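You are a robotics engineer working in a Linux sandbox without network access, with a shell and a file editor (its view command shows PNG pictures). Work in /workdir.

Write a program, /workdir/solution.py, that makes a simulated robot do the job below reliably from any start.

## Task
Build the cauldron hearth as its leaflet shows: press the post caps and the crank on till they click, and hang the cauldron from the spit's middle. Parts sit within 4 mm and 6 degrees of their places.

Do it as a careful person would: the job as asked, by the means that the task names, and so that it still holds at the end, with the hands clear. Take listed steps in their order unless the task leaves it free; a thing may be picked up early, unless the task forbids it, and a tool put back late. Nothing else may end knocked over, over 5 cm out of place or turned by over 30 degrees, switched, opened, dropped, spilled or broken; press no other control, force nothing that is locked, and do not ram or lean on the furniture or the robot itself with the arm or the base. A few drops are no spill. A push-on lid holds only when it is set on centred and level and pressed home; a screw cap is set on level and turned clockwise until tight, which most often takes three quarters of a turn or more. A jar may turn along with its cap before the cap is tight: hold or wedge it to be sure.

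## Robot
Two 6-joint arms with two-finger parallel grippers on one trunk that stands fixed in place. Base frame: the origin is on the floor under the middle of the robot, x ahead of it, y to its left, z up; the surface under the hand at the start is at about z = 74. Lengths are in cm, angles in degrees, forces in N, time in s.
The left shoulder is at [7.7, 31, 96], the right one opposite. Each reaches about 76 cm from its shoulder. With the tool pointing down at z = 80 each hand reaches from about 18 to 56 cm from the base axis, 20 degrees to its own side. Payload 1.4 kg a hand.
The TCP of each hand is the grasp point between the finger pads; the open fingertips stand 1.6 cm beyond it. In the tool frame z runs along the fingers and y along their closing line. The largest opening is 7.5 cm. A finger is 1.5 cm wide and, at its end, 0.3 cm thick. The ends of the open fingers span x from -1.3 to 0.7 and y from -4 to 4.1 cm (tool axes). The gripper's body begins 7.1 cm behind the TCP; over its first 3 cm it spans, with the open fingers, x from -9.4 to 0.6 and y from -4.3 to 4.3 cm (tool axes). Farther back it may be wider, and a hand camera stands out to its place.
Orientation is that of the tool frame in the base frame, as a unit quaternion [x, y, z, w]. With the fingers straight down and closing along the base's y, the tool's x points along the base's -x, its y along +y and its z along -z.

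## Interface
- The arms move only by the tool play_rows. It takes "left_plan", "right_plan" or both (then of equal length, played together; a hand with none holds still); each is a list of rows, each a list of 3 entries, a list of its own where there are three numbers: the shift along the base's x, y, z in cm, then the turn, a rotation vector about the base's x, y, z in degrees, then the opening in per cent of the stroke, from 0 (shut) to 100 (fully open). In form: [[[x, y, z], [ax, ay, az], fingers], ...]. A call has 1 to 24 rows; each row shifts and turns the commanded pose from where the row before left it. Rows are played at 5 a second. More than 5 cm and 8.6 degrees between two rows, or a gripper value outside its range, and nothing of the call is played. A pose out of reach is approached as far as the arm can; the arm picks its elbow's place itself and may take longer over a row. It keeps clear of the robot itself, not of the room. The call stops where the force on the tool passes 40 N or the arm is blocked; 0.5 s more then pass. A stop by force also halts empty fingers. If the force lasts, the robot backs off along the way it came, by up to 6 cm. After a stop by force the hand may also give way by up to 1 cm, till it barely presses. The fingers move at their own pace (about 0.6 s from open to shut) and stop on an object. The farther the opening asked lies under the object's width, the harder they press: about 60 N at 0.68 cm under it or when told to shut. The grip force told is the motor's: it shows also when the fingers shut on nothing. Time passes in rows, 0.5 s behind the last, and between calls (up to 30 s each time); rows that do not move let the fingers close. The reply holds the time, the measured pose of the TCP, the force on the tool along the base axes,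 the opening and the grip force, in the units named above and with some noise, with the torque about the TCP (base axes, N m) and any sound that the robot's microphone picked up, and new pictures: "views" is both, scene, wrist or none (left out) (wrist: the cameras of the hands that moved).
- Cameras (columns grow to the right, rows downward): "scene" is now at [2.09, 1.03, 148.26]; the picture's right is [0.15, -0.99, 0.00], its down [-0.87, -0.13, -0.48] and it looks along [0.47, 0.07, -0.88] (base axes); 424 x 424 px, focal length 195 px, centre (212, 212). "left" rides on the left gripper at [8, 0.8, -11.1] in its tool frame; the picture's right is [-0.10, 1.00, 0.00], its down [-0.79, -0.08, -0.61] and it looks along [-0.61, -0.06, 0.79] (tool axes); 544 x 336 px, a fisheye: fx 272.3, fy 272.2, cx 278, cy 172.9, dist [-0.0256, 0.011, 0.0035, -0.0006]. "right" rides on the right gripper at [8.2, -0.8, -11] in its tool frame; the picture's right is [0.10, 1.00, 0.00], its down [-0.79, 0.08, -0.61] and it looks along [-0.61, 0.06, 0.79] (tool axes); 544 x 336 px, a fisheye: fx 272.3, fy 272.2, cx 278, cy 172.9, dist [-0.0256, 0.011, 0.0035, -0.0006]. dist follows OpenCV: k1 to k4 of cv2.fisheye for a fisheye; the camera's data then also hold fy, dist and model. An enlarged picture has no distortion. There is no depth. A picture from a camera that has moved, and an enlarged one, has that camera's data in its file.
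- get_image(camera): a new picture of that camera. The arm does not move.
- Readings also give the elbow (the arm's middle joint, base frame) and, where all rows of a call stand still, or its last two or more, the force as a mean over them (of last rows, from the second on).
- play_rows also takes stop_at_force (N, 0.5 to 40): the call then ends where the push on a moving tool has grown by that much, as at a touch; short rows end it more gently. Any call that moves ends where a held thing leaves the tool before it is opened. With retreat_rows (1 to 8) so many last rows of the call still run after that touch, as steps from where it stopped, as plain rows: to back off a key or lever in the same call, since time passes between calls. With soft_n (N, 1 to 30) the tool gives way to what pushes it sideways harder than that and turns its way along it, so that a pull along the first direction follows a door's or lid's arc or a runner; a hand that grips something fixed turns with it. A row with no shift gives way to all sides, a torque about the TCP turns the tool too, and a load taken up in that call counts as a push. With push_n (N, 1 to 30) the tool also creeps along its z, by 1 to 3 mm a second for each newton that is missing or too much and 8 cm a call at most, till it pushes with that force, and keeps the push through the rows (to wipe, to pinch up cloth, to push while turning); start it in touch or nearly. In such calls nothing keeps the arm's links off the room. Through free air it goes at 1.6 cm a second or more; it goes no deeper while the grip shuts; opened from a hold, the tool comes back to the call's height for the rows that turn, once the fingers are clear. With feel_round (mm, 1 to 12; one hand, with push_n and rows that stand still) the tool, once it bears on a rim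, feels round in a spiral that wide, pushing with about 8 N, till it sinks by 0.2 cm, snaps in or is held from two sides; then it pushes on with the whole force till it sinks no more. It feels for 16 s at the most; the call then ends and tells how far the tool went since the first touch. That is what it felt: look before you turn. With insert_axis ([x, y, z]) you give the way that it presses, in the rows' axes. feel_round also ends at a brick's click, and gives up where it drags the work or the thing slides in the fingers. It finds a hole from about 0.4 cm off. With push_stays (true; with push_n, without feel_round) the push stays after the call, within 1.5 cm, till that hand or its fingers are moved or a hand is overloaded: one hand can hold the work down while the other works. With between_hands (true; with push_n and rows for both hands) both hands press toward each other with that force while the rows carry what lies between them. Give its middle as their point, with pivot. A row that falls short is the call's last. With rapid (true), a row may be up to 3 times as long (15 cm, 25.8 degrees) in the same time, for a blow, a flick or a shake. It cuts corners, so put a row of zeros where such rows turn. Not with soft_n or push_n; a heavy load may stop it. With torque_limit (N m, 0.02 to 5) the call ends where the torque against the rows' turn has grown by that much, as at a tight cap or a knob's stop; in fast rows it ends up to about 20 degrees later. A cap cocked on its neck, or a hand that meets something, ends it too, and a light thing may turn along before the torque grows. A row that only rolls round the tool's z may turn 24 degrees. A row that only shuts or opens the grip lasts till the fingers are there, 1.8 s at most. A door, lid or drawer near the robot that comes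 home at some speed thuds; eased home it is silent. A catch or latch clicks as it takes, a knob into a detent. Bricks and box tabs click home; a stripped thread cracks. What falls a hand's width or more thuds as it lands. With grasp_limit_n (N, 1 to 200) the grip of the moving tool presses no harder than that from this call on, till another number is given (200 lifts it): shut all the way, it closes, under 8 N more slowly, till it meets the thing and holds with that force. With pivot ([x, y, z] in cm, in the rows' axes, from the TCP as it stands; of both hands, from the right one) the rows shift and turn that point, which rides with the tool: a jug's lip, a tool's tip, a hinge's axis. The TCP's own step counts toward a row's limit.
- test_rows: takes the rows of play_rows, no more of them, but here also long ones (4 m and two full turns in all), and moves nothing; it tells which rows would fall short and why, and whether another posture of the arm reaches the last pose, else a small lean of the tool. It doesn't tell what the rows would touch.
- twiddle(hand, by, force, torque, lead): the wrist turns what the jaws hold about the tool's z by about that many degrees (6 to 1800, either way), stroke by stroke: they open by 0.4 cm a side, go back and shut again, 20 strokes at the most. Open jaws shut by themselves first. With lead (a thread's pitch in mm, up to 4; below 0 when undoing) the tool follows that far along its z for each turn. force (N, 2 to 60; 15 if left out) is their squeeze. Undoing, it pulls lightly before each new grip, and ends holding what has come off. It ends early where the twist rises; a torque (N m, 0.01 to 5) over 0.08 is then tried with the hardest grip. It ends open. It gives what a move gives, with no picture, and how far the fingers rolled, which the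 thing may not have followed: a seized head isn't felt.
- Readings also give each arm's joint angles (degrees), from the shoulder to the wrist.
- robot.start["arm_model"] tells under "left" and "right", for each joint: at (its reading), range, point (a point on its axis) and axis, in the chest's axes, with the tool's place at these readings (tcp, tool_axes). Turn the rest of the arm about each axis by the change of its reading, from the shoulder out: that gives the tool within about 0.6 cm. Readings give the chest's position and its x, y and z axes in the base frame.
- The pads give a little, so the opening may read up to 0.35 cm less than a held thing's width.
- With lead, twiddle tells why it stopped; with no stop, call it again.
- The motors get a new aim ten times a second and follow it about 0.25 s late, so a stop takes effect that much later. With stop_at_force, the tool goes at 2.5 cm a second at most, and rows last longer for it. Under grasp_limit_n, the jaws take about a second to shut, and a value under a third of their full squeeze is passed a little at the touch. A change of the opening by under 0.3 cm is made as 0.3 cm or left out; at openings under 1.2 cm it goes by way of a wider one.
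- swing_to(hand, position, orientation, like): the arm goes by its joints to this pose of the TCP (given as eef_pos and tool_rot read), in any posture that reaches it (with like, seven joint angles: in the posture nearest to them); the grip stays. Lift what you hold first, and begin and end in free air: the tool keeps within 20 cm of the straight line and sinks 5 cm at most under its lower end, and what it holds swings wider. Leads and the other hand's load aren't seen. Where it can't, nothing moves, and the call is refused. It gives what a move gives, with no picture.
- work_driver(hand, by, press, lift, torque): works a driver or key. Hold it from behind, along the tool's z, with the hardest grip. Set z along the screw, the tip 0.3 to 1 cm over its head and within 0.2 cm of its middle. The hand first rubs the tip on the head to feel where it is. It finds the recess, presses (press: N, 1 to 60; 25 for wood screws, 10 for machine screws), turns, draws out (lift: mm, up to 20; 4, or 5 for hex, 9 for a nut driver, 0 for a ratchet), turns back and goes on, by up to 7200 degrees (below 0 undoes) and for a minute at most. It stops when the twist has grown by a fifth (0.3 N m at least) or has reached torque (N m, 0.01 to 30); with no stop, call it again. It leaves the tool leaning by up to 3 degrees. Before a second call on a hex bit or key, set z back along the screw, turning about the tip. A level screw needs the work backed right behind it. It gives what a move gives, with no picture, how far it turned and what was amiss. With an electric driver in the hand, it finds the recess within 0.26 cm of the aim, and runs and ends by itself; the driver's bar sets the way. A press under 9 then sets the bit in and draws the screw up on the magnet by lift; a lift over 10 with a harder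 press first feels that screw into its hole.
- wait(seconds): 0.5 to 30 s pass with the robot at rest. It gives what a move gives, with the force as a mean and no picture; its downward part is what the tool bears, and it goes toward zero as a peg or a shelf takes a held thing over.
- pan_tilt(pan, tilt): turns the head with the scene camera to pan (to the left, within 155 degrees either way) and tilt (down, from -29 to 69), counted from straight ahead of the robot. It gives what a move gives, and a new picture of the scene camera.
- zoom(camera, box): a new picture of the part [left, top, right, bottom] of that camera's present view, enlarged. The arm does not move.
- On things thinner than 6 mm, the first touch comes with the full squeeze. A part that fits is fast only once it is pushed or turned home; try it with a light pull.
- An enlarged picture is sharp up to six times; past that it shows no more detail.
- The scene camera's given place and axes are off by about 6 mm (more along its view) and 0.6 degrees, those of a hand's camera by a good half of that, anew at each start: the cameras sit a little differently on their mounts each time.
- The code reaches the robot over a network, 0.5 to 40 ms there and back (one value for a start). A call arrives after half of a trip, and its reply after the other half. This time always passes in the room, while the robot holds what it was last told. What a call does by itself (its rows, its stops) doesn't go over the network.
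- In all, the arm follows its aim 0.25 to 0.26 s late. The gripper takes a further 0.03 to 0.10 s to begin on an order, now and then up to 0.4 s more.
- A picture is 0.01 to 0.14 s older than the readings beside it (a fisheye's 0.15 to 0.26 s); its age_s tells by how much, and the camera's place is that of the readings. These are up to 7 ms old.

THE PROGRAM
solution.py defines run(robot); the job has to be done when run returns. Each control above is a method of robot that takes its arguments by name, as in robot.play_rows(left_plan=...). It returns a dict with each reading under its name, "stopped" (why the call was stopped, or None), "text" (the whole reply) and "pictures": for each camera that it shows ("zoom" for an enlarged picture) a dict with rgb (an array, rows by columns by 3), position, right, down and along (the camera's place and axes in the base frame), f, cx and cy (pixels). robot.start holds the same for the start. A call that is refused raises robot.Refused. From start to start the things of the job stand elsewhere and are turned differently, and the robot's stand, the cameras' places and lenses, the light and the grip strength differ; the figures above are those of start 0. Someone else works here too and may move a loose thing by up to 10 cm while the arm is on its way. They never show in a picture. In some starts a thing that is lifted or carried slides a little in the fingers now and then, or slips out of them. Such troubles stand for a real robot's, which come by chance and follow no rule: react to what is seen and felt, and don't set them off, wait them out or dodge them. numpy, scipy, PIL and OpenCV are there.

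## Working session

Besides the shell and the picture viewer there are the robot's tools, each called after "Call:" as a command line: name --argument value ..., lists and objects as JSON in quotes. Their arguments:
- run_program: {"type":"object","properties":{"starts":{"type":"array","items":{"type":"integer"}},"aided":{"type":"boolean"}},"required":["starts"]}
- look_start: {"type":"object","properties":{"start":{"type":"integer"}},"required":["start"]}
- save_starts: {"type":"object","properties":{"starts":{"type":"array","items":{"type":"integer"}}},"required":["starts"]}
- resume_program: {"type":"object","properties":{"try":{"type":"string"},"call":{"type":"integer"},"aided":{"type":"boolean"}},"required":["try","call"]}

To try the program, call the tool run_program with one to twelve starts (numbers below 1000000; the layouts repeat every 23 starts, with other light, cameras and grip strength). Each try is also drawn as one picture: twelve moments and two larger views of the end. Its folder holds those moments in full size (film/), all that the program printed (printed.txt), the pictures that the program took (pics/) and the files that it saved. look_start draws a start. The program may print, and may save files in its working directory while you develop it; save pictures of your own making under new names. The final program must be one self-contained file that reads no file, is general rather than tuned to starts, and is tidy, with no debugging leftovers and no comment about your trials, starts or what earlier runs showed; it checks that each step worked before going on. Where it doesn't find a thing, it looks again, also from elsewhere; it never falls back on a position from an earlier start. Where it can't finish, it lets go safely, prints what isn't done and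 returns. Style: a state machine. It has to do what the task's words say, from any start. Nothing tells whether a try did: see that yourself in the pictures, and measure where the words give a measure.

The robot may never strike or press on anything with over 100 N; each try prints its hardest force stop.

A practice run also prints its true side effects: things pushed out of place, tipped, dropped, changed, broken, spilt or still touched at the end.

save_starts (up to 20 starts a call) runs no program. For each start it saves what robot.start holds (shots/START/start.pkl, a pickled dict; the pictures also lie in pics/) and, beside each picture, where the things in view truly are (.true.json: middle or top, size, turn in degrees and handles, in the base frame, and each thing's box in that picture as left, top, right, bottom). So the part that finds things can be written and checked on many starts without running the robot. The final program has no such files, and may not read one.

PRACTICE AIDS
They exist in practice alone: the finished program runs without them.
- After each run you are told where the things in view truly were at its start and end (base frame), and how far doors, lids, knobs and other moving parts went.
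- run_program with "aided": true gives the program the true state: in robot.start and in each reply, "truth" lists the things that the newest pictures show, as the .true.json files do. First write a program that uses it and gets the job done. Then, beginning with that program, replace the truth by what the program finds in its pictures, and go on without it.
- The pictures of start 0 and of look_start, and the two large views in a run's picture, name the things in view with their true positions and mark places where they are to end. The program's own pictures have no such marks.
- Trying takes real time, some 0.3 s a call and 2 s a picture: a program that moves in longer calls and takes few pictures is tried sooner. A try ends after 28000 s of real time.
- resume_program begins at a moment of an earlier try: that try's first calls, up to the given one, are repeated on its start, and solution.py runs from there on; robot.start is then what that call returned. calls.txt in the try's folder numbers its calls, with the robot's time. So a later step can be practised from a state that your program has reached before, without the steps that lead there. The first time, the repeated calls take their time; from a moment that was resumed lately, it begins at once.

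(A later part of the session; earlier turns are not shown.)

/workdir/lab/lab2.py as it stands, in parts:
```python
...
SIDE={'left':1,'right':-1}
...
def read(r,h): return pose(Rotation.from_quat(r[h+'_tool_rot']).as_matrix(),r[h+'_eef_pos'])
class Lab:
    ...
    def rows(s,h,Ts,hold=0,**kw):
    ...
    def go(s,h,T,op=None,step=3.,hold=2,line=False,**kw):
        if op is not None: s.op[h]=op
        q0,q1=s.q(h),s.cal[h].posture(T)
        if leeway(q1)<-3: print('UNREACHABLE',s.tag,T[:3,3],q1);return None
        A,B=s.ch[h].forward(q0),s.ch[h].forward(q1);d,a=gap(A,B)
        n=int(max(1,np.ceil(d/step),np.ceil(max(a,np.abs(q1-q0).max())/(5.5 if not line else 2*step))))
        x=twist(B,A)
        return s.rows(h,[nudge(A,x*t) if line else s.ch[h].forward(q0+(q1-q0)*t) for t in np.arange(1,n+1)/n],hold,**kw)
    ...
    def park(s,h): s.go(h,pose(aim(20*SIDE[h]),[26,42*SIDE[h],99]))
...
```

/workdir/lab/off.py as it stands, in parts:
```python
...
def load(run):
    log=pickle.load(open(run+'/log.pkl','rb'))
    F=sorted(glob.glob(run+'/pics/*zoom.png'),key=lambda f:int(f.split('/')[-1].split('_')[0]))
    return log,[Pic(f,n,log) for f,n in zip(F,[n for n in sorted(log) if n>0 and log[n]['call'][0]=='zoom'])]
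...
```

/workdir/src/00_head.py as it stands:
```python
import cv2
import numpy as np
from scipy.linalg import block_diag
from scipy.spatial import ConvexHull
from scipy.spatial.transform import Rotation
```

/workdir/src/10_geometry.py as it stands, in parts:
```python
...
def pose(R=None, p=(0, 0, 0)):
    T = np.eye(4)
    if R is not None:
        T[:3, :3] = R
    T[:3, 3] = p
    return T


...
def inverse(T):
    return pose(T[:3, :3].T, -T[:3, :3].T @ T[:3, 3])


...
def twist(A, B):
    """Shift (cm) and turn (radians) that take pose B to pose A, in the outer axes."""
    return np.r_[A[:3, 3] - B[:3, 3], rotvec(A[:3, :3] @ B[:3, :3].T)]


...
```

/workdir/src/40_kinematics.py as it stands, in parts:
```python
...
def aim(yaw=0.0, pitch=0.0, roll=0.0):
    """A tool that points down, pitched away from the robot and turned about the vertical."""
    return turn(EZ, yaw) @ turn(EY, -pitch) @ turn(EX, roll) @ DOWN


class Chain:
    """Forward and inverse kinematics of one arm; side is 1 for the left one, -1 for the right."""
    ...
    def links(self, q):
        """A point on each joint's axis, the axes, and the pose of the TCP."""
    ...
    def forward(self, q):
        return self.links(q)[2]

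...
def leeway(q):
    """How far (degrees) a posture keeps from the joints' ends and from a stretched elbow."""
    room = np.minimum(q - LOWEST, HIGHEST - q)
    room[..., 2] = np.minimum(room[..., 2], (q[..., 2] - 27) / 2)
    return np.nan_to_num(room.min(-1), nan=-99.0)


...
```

View /workdir/v/a.png

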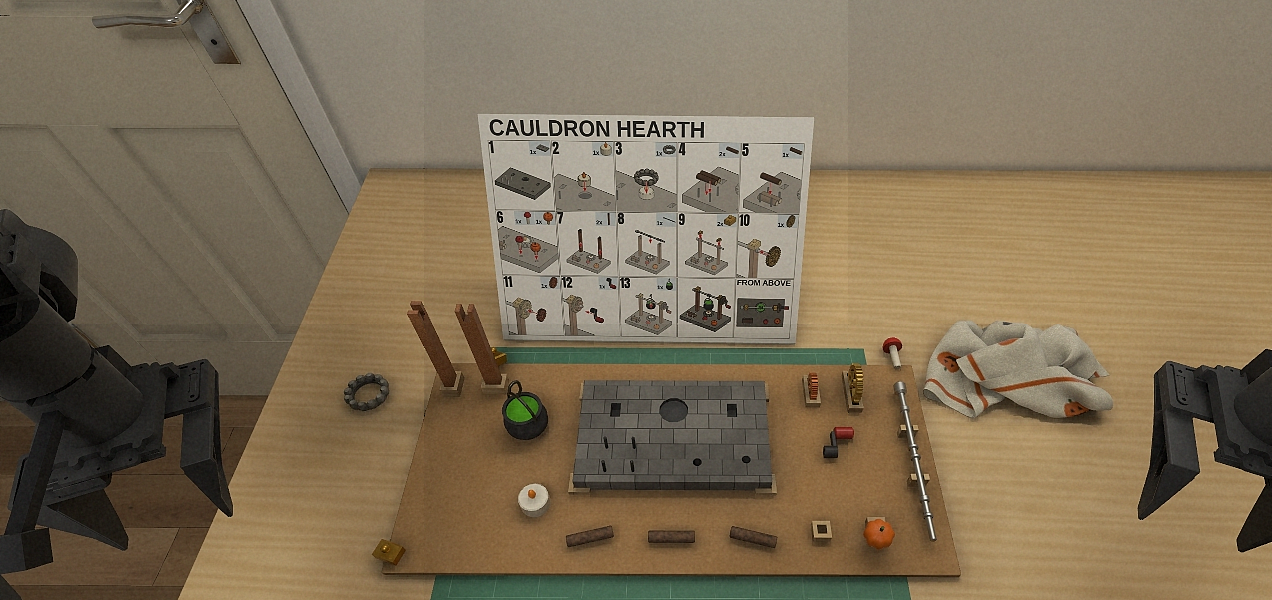

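View /workdir/v/leaf.png

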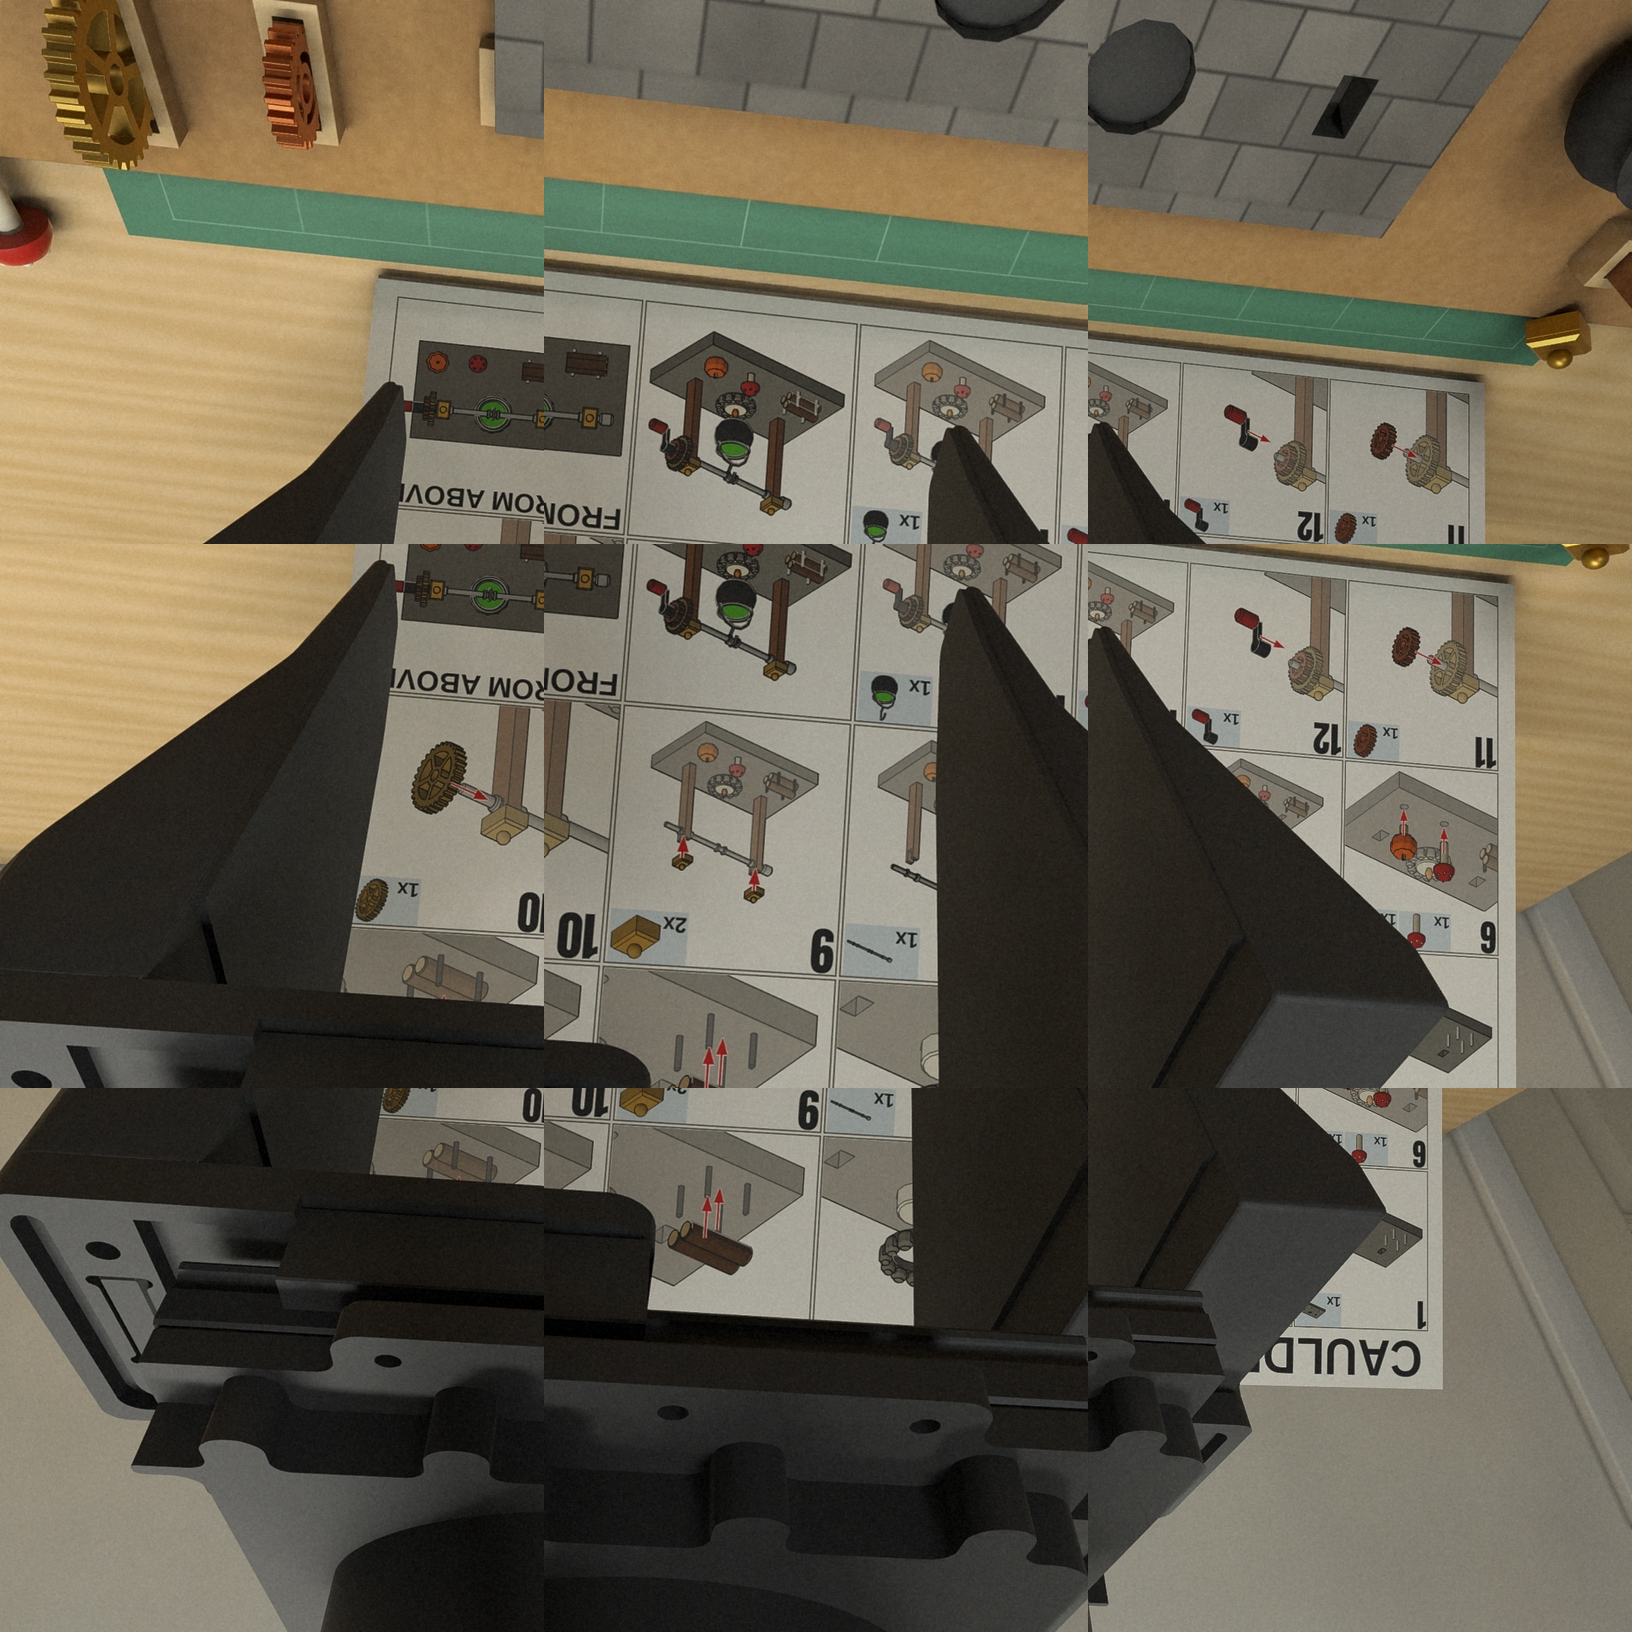

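```bash
cd /workdir; cat > mk.sh <<'E'
#!/bin/bash
cd /workdir; (cat src/00_head.py src/10_geometry.py src/20_vision.py src/40_kinematics.py src/25_colour.py src/30_kit.py src/45_hand.py; cat lab/lab2.py lab/$1.py) > solution.py; python3 -m py_compile solution.py
E
cat > lab/e10.py <<'E'
def run(robot):
    L=Lab(robot,(43.3,2));h='right';rng=np.random.default_rng(0)
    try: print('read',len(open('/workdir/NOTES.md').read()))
    except Exception as e: print('noread',e)
    for a in SIDE: L.park(a)
    print(sorted(L.log[1].keys()))
    ch=L.ch[h]
    def test(T):
        q0,q1=L.q(h),ch.inverse(T);P=read(L.state,h);rows=[]
        for t in np.arange(1,9)/8:
            U=ch.forward(q0+(q1-q0)*t);x=twist(U,P);P=U;rows.append([x[:3].tolist(),np.degrees(x[3:]).tolist(),100])
        try: return robot.test_rows(right_plan=rows)['text']
        except robot.Refused as e: return 'REF '+str(e)
    out=[];t=time.time()
    while len(out)<260:
        T=pose(aim(rng.uniform(-120,120),rng.uniform(-30,95),rng.uniform(-40,40)),[rng.uniform(16,40),rng.uniform(-40,20),rng.uniform(76,108)])
        q=ch.inverse(T)
        if leeway(q)<3: continue
        c,r=arm_balls(ch,q[None]);x=min((c[0,:,0]-r)[:7].min(),(hand_centres(T[None],7.5)[0,:,0]-BALLS[:,3]).min())
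        if x>16 or (hand_centres(T[None],7.5)[0,:,2]-BALLS[:,3]).min()<74: continue
        out.append((q,test(T)))
    print(time.time()-t,out[0][1],out[1][1],out[2][1],sep='\n')
    L.go('left',pose(aim(-60,60),[36,8,104]));L.go('left',pose(aim(-60,70),[36,0,100]),op=60)
    o2=[]
    for yaw,pitch,roll in((60,70,0),(70,70,60),(45,20,0),(30,0,0)):
        for d in (6,4,3,2,1,0,-1):
            R=aim(yaw,pitch,roll);T=pose(R,L.T('left')[:3,3]-d*R[:,2]);s=test(T)
            a=hand_centres(T[None],7.5)[0];b=hand_centres(L.T('left')[None],4.5)[0]
            print(yaw,pitch,roll,d,'room %.1f'%(np.linalg.norm(a[:,None]-b,axis=2)-BALLS[:,3]-BALLS[:,3,None]).min(),s[:150].replace('\n','|'))
    pickle.dump(out,open('body.pkl','wb'))
E
./mk.sh e10
```

```text
(no output)
```

Call:
run_program --starts '[7]'

```text
start 7: the program crashed; ended at 18 s after 271 calls; force stops 0; side effects: none; picture: runs/014_start7/film.png
truly, at the start (base frame, cm): flame light middle [35.6, 22.6, 76.8], turned -166.0 degrees; fire ring middle [37.7, 45.0, 74.7], turned 137.0 degrees; forked post middle [51.1, 32.0, 83.0], turned -90.0 degrees; forked post middle [51.1, 26.2, 83.0], turned 0.0 degrees; spit bar middle [39.8, -28.0, 76.5], turned -90.0 degrees; big spit gear middle [50.3, -21.9, 77.4], turned 180.0 degrees; little spit gear middle [50.3, -16.4, 76.6], turned 180.0 degrees; hook cauldron middle [50.3, 20.0, 79.9], turned -70.0 degrees; fire log middle [29.5, 11.5, 75.6], turned 178.0 degrees; fire log middle [29.5, 2.0, 75.6], turned 178.0 degrees; fire log middle [29.5, -7.5, 75.6], turned 178.0 degrees; little pumpkin middle [24.5, -4.6, 76.3], turned 178.0 degrees; little toadstool middle [34.5, -16.6, 77.4], turned -143.0 degrees; post cap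 middle [30.6, 21.6, 76.0], turned -85.0 degrees; spit crank middle [42.2, -19.0, 75.7], turned 0.0 degrees; hearth slab middle [43.3, 2.0, 77.2], turned -90.0 degrees
truly, at the end (base frame, cm): flame light middle [35.6, 22.6, 76.8], turned -166.0 degrees; fire ring middle [37.7, 45.0, 74.7], turned 137.0 degrees; forked post middle [51.1, 32.0, 83.0], turned -90.0 degrees; forked post middle [51.1, 26.2, 83.0], turned 0.0 degrees; spit bar middle [39.8, -28.0, 76.5], turned -90.0 degrees; big spit gear middle [50.3, -21.9, 77.4], turned 180.0 degrees; little spit gear middle [50.3, -16.4, 76.6], turned 180.0 degrees; hook cauldron middle [50.3, 20.0, 79.9], turned -70.0 degrees; fire log middle [29.5, 11.5, 75.6], turned 178.0 degrees; fire log middle [29.5, 2.0, 75.6], turned 178.0 degrees; fire log middle [29.5, -7.5, 75.6], turned 178.0 degrees; little pumpkin middle [24.5, -4.6, 76.3], turned 178.0 degrees; little toadstool middle [34.5, -16.6, 77.4], turned -143.0 degrees; post cap middle [56.4, 34.4, 75.5], turned 12.0 degrees; post cap middle [30.6, 21.6, 76.0], turned -85.0 degrees; spit crank middle [42.2, -19.0, 75.7], turned 0.0 degrees
pos', 'right_elbow', 'right_ft_force', 'right_grasp_force', 'right_joint angles', 'right_mean force', 'right_tool_rot', 'right_torque', 'right_width', 'state', 'stopped', 'tag', 'text', 'time']
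19.758094787597656
every row is in reach
every row is in reach
right hand would fall short: row 8 (row 8: the arm would meet the robot's body; short by 4.1 cm and 6.0 degrees; no clear posture reaches the last pose from here)
60 70 0 6 room 1.7 every row is in reach
60 70 0 4 room 0.0 every row is in reach
60 70 0 3 room -0.8 every row is in reach
60 70 0 2 room -0.9 every row is in reach
60 70 0 1 room -1.2 every row is in reach
60 70 0 0 room -1.9 every row is in reach
60 70 0 -1 room -2.1 every row is in reach
  r = _umath_linalg.det(a, signature=signature)
Traceback (most recent call last):
  File "solution.py", line 1114, in run
    R=aim(yaw,pitch,roll);T=pose(R,L.T('left')[:3,3]-d*R[:,2]);s=test(T)
                                                                 ~~~~^^^
  File "solution.py", line 1098, in test
    U=ch.forward(q0+(q1-q0)*t);x=twist(U,P);P=U;rows.append([x[:3].tolist(),np.degrees(x[3:]).tolist(),100])
                                 ~~~~~^^^^^
  File "solution.py", line 65, in twist
    return np.r_[A[:3, 3] - B[:3, 3], rotvec(A[:3, :3] @ B[:3, :3].T)]
                                      ~~~~~~^^^^^^^^^^^^^^^^^^^^^^^^^
  File "solution.py", line 25, in rotvec
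    return Rotation.from_matrix(R).as_rotvec()
           ~~~~~~~~~~~~~~~~~~~~^^^
  File "scipy/spatial/transform/_rotation.pyx", line 1159, in scipy.spatial.transform._rotation.Rotation.from_matrix
numpy.linalg.LinAlgError: SVD did not converge
```

```bash
cd /workdir; head -1 runs/014_start7/printed.txt; python3 - <<'E'
s=open('lab/e10.py').read()
a=s.index("    print(time.time()-t");b=s.index("    pickle.dump")
s=(s[:a]+s[b:]).replace('<260','<700').replace("    print(sorted(L.log[1].keys()))\n","").replace("x>16","x>19")
open('lab/e10.py','w').write(s)
E
./mk.sh e10
```

```text
read 5184
```

Call:
run_program --starts '[7]'

```text
start 7: the program ran to its end; ended at 19 s after 702 calls; force stops 0; side effects: none; picture: runs/015_start7/film.png
truly, at the start (base frame, cm): flame light middle [35.6, 22.6, 76.8], turned -166.0 degrees; fire ring middle [37.7, 45.0, 74.7], turned 137.0 degrees; forked post middle [51.1, 32.0, 83.0], turned -90.0 degrees; forked post middle [51.1, 26.2, 83.0], turned 0.0 degrees; spit bar middle [39.8, -28.0, 76.5], turned -90.0 degrees; big spit gear middle [50.3, -21.9, 77.4], turned 180.0 degrees; little spit gear middle [50.3, -16.4, 76.6], turned 180.0 degrees; hook cauldron middle [50.3, 20.0, 79.9], turned -70.0 degrees; fire log middle [29.5, 11.5, 75.6], turned 178.0 degrees; fire log middle [29.5, 2.0, 75.6], turned 178.0 degrees; fire log middle [29.5, -7.5, 75.6], turned 178.0 degrees; little pumpkin middle [24.5, -4.6, 76.3], turned 178.0 degrees; little toadstool middle [34.5, -16.6, 77.4], turned -143.0 degrees; post cap middle [30.6, 21.6, 76.0], turned -85.0 degrees; spit crank middle [42.2, -19.0, 75.7], turned 0.0 degrees; hearth slab middle [43.3, 2.0, 77.2], turned -90.0 degrees
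truly, at the end (base frame, cm): flame light middle [35.6, 22.6, 76.8], turned -166.0 degrees; fire ring middle [37.7, 45.0, 74.7], turned 137.0 degrees; forked post middle [51.1, 32.0, 83.0], turned -90.0 degrees; forked post middle [51.1, 26.2, 83.0], turned 0.0 degrees; spit bar middle [39.8, -28.0, 76.5], turned -90.0 degrees; big spit gear middle [50.3, -21.9, 77.4], turned 180.0 degrees; little spit gear middle [50.3, -16.4, 76.6], turned 180.0 degrees; hook cauldron middle [50.3, 20.0, 79.9], turned -70.0 degrees; fire log middle [29.5, 11.5, 75.6], turned 178.0 degrees; fire log middle [29.5, 2.0, 75.6], turned 178.0 degrees; fire log middle [29.5, -7.5, 75.6], turned 178.0 degrees; little pumpkin middle [24.5, -4.6, 76.3], turned 178.0 degrees; little toadstool middle [34.5, -16.6, 77.4], turned -143.0 degrees; post cap middle [56.4, 34.4, 75.5], turned 12.0 degrees; post cap middle [30.6, 21.6, 76.0], turned -85.0 degrees; spit crank middle [42.2, -19.0, 75.7], turned 0.0 degrees
read 5184
```

```bash
cd /workdir; cat > o18.py <<'E'
from lab.v import *
import collections,re
out=pickle.load(open('runs/015_start7/body.pkl','rb'));ch=Chain(-1)
print(collections.Counter(re.sub(r'[\d.]+','#',s.split('(')[-1].split(';')[0]) for q,s in out).most_common(6))
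q=np.array([o[0] for o in out]);bad=np.array(['body' in s for _,s in out]);ok=np.array(['every row' in s for _,s in out])
T=ch.forward(q);c,r=arm_balls(ch,q);C=np.concatenate([hand_centres(T,7.5),c[:,:7]],1);R=np.r_[BALLS[:,3],r[:7]]
print(ok.sum(),bad.sum())
# free-space map from the good poses: least (x - r) per (y,z) cell
P=C[ok].reshape(-1,3);RR=np.tile(R,ok.sum())
for z in range(112,72,-5):
    print(z,' '.join('%5.1f'%np.min((P[:,0]-RR)[(abs(P[:,1]-y)<2.5)&(abs(P[:,2]-z)<2.5)],initial=99) for y in range(-50,21,5)))
m=(C[...,0]-R).min(1)
for a in range(2,20,2): k=(m>=a)&(m<a+2);print(a,(k&ok).sum(),(k&bad).sum())
k=np.flatnonzero(bad)[np.argsort(-m[bad])[:10]]
for i in k: j=(C[i,:,0]-R).argmin();print('%.1f'%m[i],j,C[i,j],q[i].round(),out[i][1][28:50],out[i][1].split('short by')[-1][:22])
E
python3 o18.py
```

```text
[('every row is in reach', 561), ("row #: the arm would meet the robot's body", 139)]
561 139
112  20.0   8.9   5.4   3.5   1.7  -1.4  -0.6   2.0  -1.1  -1.4   4.5   4.1   6.6   4.9   6.2
107  13.5   8.2   7.6   3.8   3.9   0.2   1.5   0.5   0.5  -0.0   2.1   3.3   5.7   3.9   6.3
102  17.8   8.7   2.9   5.4   4.1   1.3   1.7   3.8   2.2   0.1   1.9   4.0   4.3   5.7   6.2
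97  18.3   6.3   9.0   7.6   9.3   8.4   4.0   3.6   2.2   3.6   5.0   5.1   5.4  11.5  11.2
92  15.4   9.4  10.7  11.5   8.0   9.7   4.3   7.3   1.8   9.4   7.0   3.4   3.7   6.1  10.0
87  19.6  15.8   8.6  12.5  11.5  11.5  11.3   5.4   7.7   9.1   6.0   5.8   8.0   4.1   8.5
82  22.2  20.6  16.1  17.6  16.8  16.7  16.7  17.1  17.3  18.3  17.5  16.9  17.9  17.5  21.9
77  99.0  24.1  23.1  18.7  17.7  17.7  18.3  20.9  18.7  21.6  17.9  18.6  18.3  20.0  99.0
2 22 17
4 40 16
6 51 23
8 49 20
10 70 17
12 93 20
14 100 10
16 80 0
18 42 0
16.0 3 [ 16.13 -10.7   80.81] [ 42.  29. 118.  50.  66. -38.]  row 8 (row 8: the arm  1.0 cm and 2.0 degree
15.8 3 [15.96  3.69 77.68] [ 55.  37. 109.  27.  57. -26.]  row 8 (row 8: the arm  0.6 cm and 1.0 degree
15.6 3 [ 15.76 -31.32  83.69] [ -16.   12.  135.   67.   67. -113.]  row 8 (row 8: the arm  2.3 cm and 12.0 degre
15.3 180 [17.32  9.49 81.04] [ 67.  51.  81.  47. 135.  74.]  row 8 (row 8: the arm  1.4 cm and 2.0 degree
14.5 180 [16.48  1.08 83.53] [ 58.  23. 126.  22. 127.  90.]  row 8 (row 8: the arm  3.1 cm and 5.0 degree
14.4 180 [16.41  6.7  94.04] [ 53.  30. 119.  23.  69. 101.]  row 8 (row 8: the arm  0.6 cm and 1.0 degree
14.2 180 [16.17  1.01 84.18] [ 65.  40.  95.  53. 140.  70.]  row 8 (row 8: the arm  3.1 cm and 5.0 degree
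14.2 189 [ 17.96 -39.65  95.22] [ -39.   17.  142.   36.   64. -101.]  row 8 (row 8: the arm  0.4 cm and 2.0 degree
14.0 189 [ 17.84 -13.12  94.36] [ 55.  23. 131.  32.  91. -23.]  row 8 (row 8: the arm  3.0 cm and 8.0 degree
14.0 189 [ 17.81 -21.13  95.26] [ 37.  -0. 150.  15.  70. -41.]  row 8 (row 8: the arm  0.5 cm and 2.0 degree
```

```bash
cd /workdir; cat >> o18.py <<'E'
print('----')
P,A,_=ch.links(q)
def seg(C,a,b):
    d=(b-a)[:,None];t=np.clip(((C-a[:,None])*d).sum(2)/(d*d).sum(2),0,1);return np.linalg.norm(C-a[:,None]-t[...,None]*d,axis=2)
H=C[:,:185];RH=R[:185]
upper=(seg(C,P[:,1],P[:,2])-R).min(1);fore=(seg(H,P[:,2],P[:,3])-RH).min(1)
sh=(seg(C,P[:,0]-[0,0,12],P[:,0])-R).min(1)
def lowbox(X,Z): return (np.hypot(np.maximum(C[...,0]-X,0),np.maximum(C[...,2]-Z,0))-R).min(1)
for Z in (80,82,84,86,88,90):
    print(Z,[ (X,int((ok&(lowbox(X,Z)<0)).sum()),int((bad&(lowbox(X,Z)<0)).sum())) for X in (10,14,15,16,17)])
low=lowbox(16.5,83)<0
for name,f in (('upper',upper),('fore',fore),('sh',sh),('q3',-q[:,2]),('q4',q[:,3]),('m',m)):
    e=np.percentile(f[~low],[1,3,6,10,15,20,30,50]);print(name,[(round(x,1),int((ok&~low&(f<x)).sum()),int((bad&~low&(f<x)).sum())) for x in e])
print((bad&~low).sum())
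for i in np.flatnonzero(bad&~low)[:40:2]: j=(C[i,:,0]-R).argmin();print('%.1f up %.1f fore %.1f sh %.1f'%(m[i],upper[i],fore[i],sh[i]),j,C[i,j].round(),q[i].round(),out[i][1][28:41],out[i][1].split('short by')[-1][:17])
E
python3 o18.py | sed -n '/----/,$p' | sed 's/np.float64//g'
```

```text
----
80 [(10, 0, 11), (14, 0, 27), (15, 0, 29), (16, 0, 37), (17, 1, 45)]
82 [(10, 0, 23), (14, 0, 43), (15, 0, 53), (16, 0, 67), (17, 3, 76)]
84 [(10, 0, 28), (14, 0, 62), (15, 0, 71), (16, 0, 87), (17, 5, 99)]
86 [(10, 3, 39), (14, 9, 83), (15, 10, 98), (16, 11, 116), (17, 25, 121)]
88 [(10, 14, 46), (14, 30, 97), (15, 35, 109), (16, 48, 120), (17, 67, 124)]
90 [(10, 19, 54), (14, 49, 108), (15, 61, 118), (16, 81, 124), (17, 109, 127)]
upper [((0.1), 0, 7), ((2.0), 3, 16), ((3.9), 14, 24), ((5.3), 36, 26), ((6.3), 64, 29), ((7.1), 92, 32), ((9.1), 152, 34), ((12.5), 268, 42)]
fore [((4.4), 6, 1), ((4.5), 18, 1), ((4.6), 36, 2), ((4.8), 58, 4), ((4.9), 87, 6), ((4.9), 115, 9), ((5.0), 172, 14), ((5.1), 282, 28)]
sh [((1.4), 0, 7), ((3.7), 4, 15), ((5.7), 14, 24), ((7.0), 35, 27), ((8.2), 64, 29), ((9.4), 93, 31), ((11.5), 152, 34), ((15.9), 268, 42)]
q3 [((-169.8), 4, 3), ((-166.3), 14, 5), ((-161.9), 28, 10), ((-158.1), 49, 13), ((-152.1), 74, 19), ((-149.2), 99, 25), ((-142.6), 151, 35), ((-129.3), 265, 45)]
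q4 [((-61.4), 7, 0), ((-48.8), 18, 1), ((-34.9), 36, 2), ((-24.3), 59, 3), ((-10.8), 85, 8), ((-0.8), 114, 10), ((17.1), 166, 20), ((39.2), 278, 32)]
m [((0.6), 4, 3), ((1.8), 10, 9), ((2.9), 22, 16), ((4.3), 42, 20), ((5.5), 68, 25), ((6.7), 93, 31), ((8.8), 144, 42), ((12.1), 254, 56)]
61
11.4 up 18.5 fore 5.2 sh 21.1 181 [13. -8. 92.] [ 66.  14. 122.  19.  85.   5.]  row 8 (row 8  2.1 cm and 3.0 d
2.2 up 5.8 fore 5.2 sh 8.1 191 [  8. -18. 103.] [ 82. -16. 167. -37. 112.   1.]  row 8 (row 8  4.9 cm and 10.0 
3.2 up 2.4 fore 5.2 sh 5.1 181 [  5. -33. 102.] [-14. -42. 141.  70.  75. -25.]  row 8 (row 8  1.6 cm and 4.0 d
9.3 up 2.6 fore 5.2 sh 4.4 181 [ 11. -27.  98.] [ 25. -34. 144.  43.  94.  -0.]  row 8 (row 8  2.5 cm and 6.0 d
8.2 up 11.2 fore 5.2 sh 12.7 144 [ 9. -9. 88.] [ 69.  18. 124.  65.  99. -35.]  row 8 (row 8  3.3 cm and 16.0 
14.0 up 9.0 fore 5.2 sh 11.0 189 [ 18. -21.  95.] [ 37.  -0. 150.  15.  70. -41.]  row 8 (row 8  0.5 cm and 2.0 d
7.5 up -0.5 fore 5.2 sh 1.5 189 [ 11. -30.  96.] [  4. -25. 166.  28.  68. 111.]  row 8 (row 8  2.0 cm and 8.0 d
9.0 up 14.3 fore 5.1 sh 24.8 181 [11. -3. 98.] [ 67.  44.  85.  83. 109.  33.]  row 8 (row 8  0.7 cm and 1.0 d
12.0 up 4.9 fore 4.8 sh 6.4 189 [ 16. -27.  93.] [ 16.  -5. 162.   8.  36. -79.]  row 8 (row 8  0.9 cm and 3.0 d
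5.8 up 19.7 fore 5.1 sh 34.9 191 [ 11.  10. 106.] [ 82.  37.  94.  13. 122.   6.]  row 8 (row 8  1.9 cm and 2.0 d
6.2 up 2.3 fore 5.0 sh 3.8 189 [ 10. -26. 108.] [ 44. -45. 141.  56. 132.   7.]  row 8 (row 8  1.6 cm and 10.0 
2.6 up 2.6 fore 5.0 sh 3.8 189 [  6. -31. 111.] [-65. -46. 142.  84.  64.  34.]  row 7, 8 (ro  1.2 cm and 7.0 d
2.0 up 6.4 fore 4.9 sh 8.4 181 [  4. -16.  86.] [ 82.  -6. 151.  30. 139.  55.]  row 8 (row 8  2.9 cm and 10.0 
0.4 up 0.9 fore 4.9 sh 4.4 180 [  2. -22.  87.] [ 80. -17. 158.  67. 139. 103.]  row 7, 8 (ro  1.1 cm and 9.0 d
12.2 up 16.0 fore 4.9 sh 21.8 180 [14. -8. 87.] [ 61.  27. 114.  51. 141.  65.]  row 8 (row 8  0.8 cm and 2.0 d
2.6 up -0.1 fore 4.9 sh 1.8 191 [  8. -30. 115.] [  7. -64. 150.  52.  43. -31.]  row 7, 8 (ro  2.8 cm and 11.0 
1.3 up 0.9 fore 4.7 sh 1.3 189 [  5. -29. 104.] [-57. -66. 155.  71.  31. -63.]  row 6, 7, 8   0.8 cm and 4.0 d
4.4 up 1.9 fore 5.2 sh 3.6 191 [ 10. -28. 109.] [ 30. -60. 164.  19.  68. -12.]  row 6, 7, 8   1.4 cm and 4.0 d
5.1 up 11.8 fore 5.2 sh 15.5 191 [ 11. -10. 102.] [ 77.   7. 150. -52. 105.  11.]  row 8 (row 8  8.6 cm and 13.0 
7.8 up 1.1 fore 5.1 sh 1.8 180 [ 10. -30.  94.] [-16. -32. 156.  36.  60.  -2.]  row 6, 7, 8   1.6 cm and 3.0 d
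```

```bash
cd /workdir; cat >> o18.py <<'E'
print('====')
import itertools
res=[]
for X0,Z0,X1,Z1,S in itertools.product((16.5,17),(85,86,87),(7,8,9,10,11,12),(100,105,110,120),(5,6,7,8,9)):
    ex=(lowbox(X0,Z0)<0)|(lowbox(X1,Z1)<0)|(sh<S)
    res.append((int((bad&~ex).sum()),int((ok&ex).sum()),X0,Z0,X1,Z1,S))
for n in range(0,14,2): print(min([r for r in res if r[0]<=n],key=lambda r:r[1],default=None))
ex=(lowbox(16.5,86)<0)|(lowbox(10,105)<0)|(sh<7)
for i in np.flatnonzero(bad&~ex): j=(C[i,:,0]-R).argmin();print('%.1f up %.1f fore %.1f sh %.1f'%(m[i],upper[i],fore[i],sh[i]),j,C[i,j].round(),q[i].round(),out[i][1][28:41],out[i][1].split('short by')[-1][:17])
E
python3 o18.py | sed -n '/====/,$p'
```

```text
====
(0, 77, 16.5, 86, 7, 100, 7)
(1, 61, 16.5, 86, 7, 100, 6)
(3, 52, 16.5, 86, 7, 100, 5)
(3, 52, 16.5, 86, 7, 100, 5)
(7, 50, 17, 85, 7, 100, 5)
(10, 44, 16.5, 85, 7, 100, 5)
(10, 44, 16.5, 85, 7, 100, 5)
```

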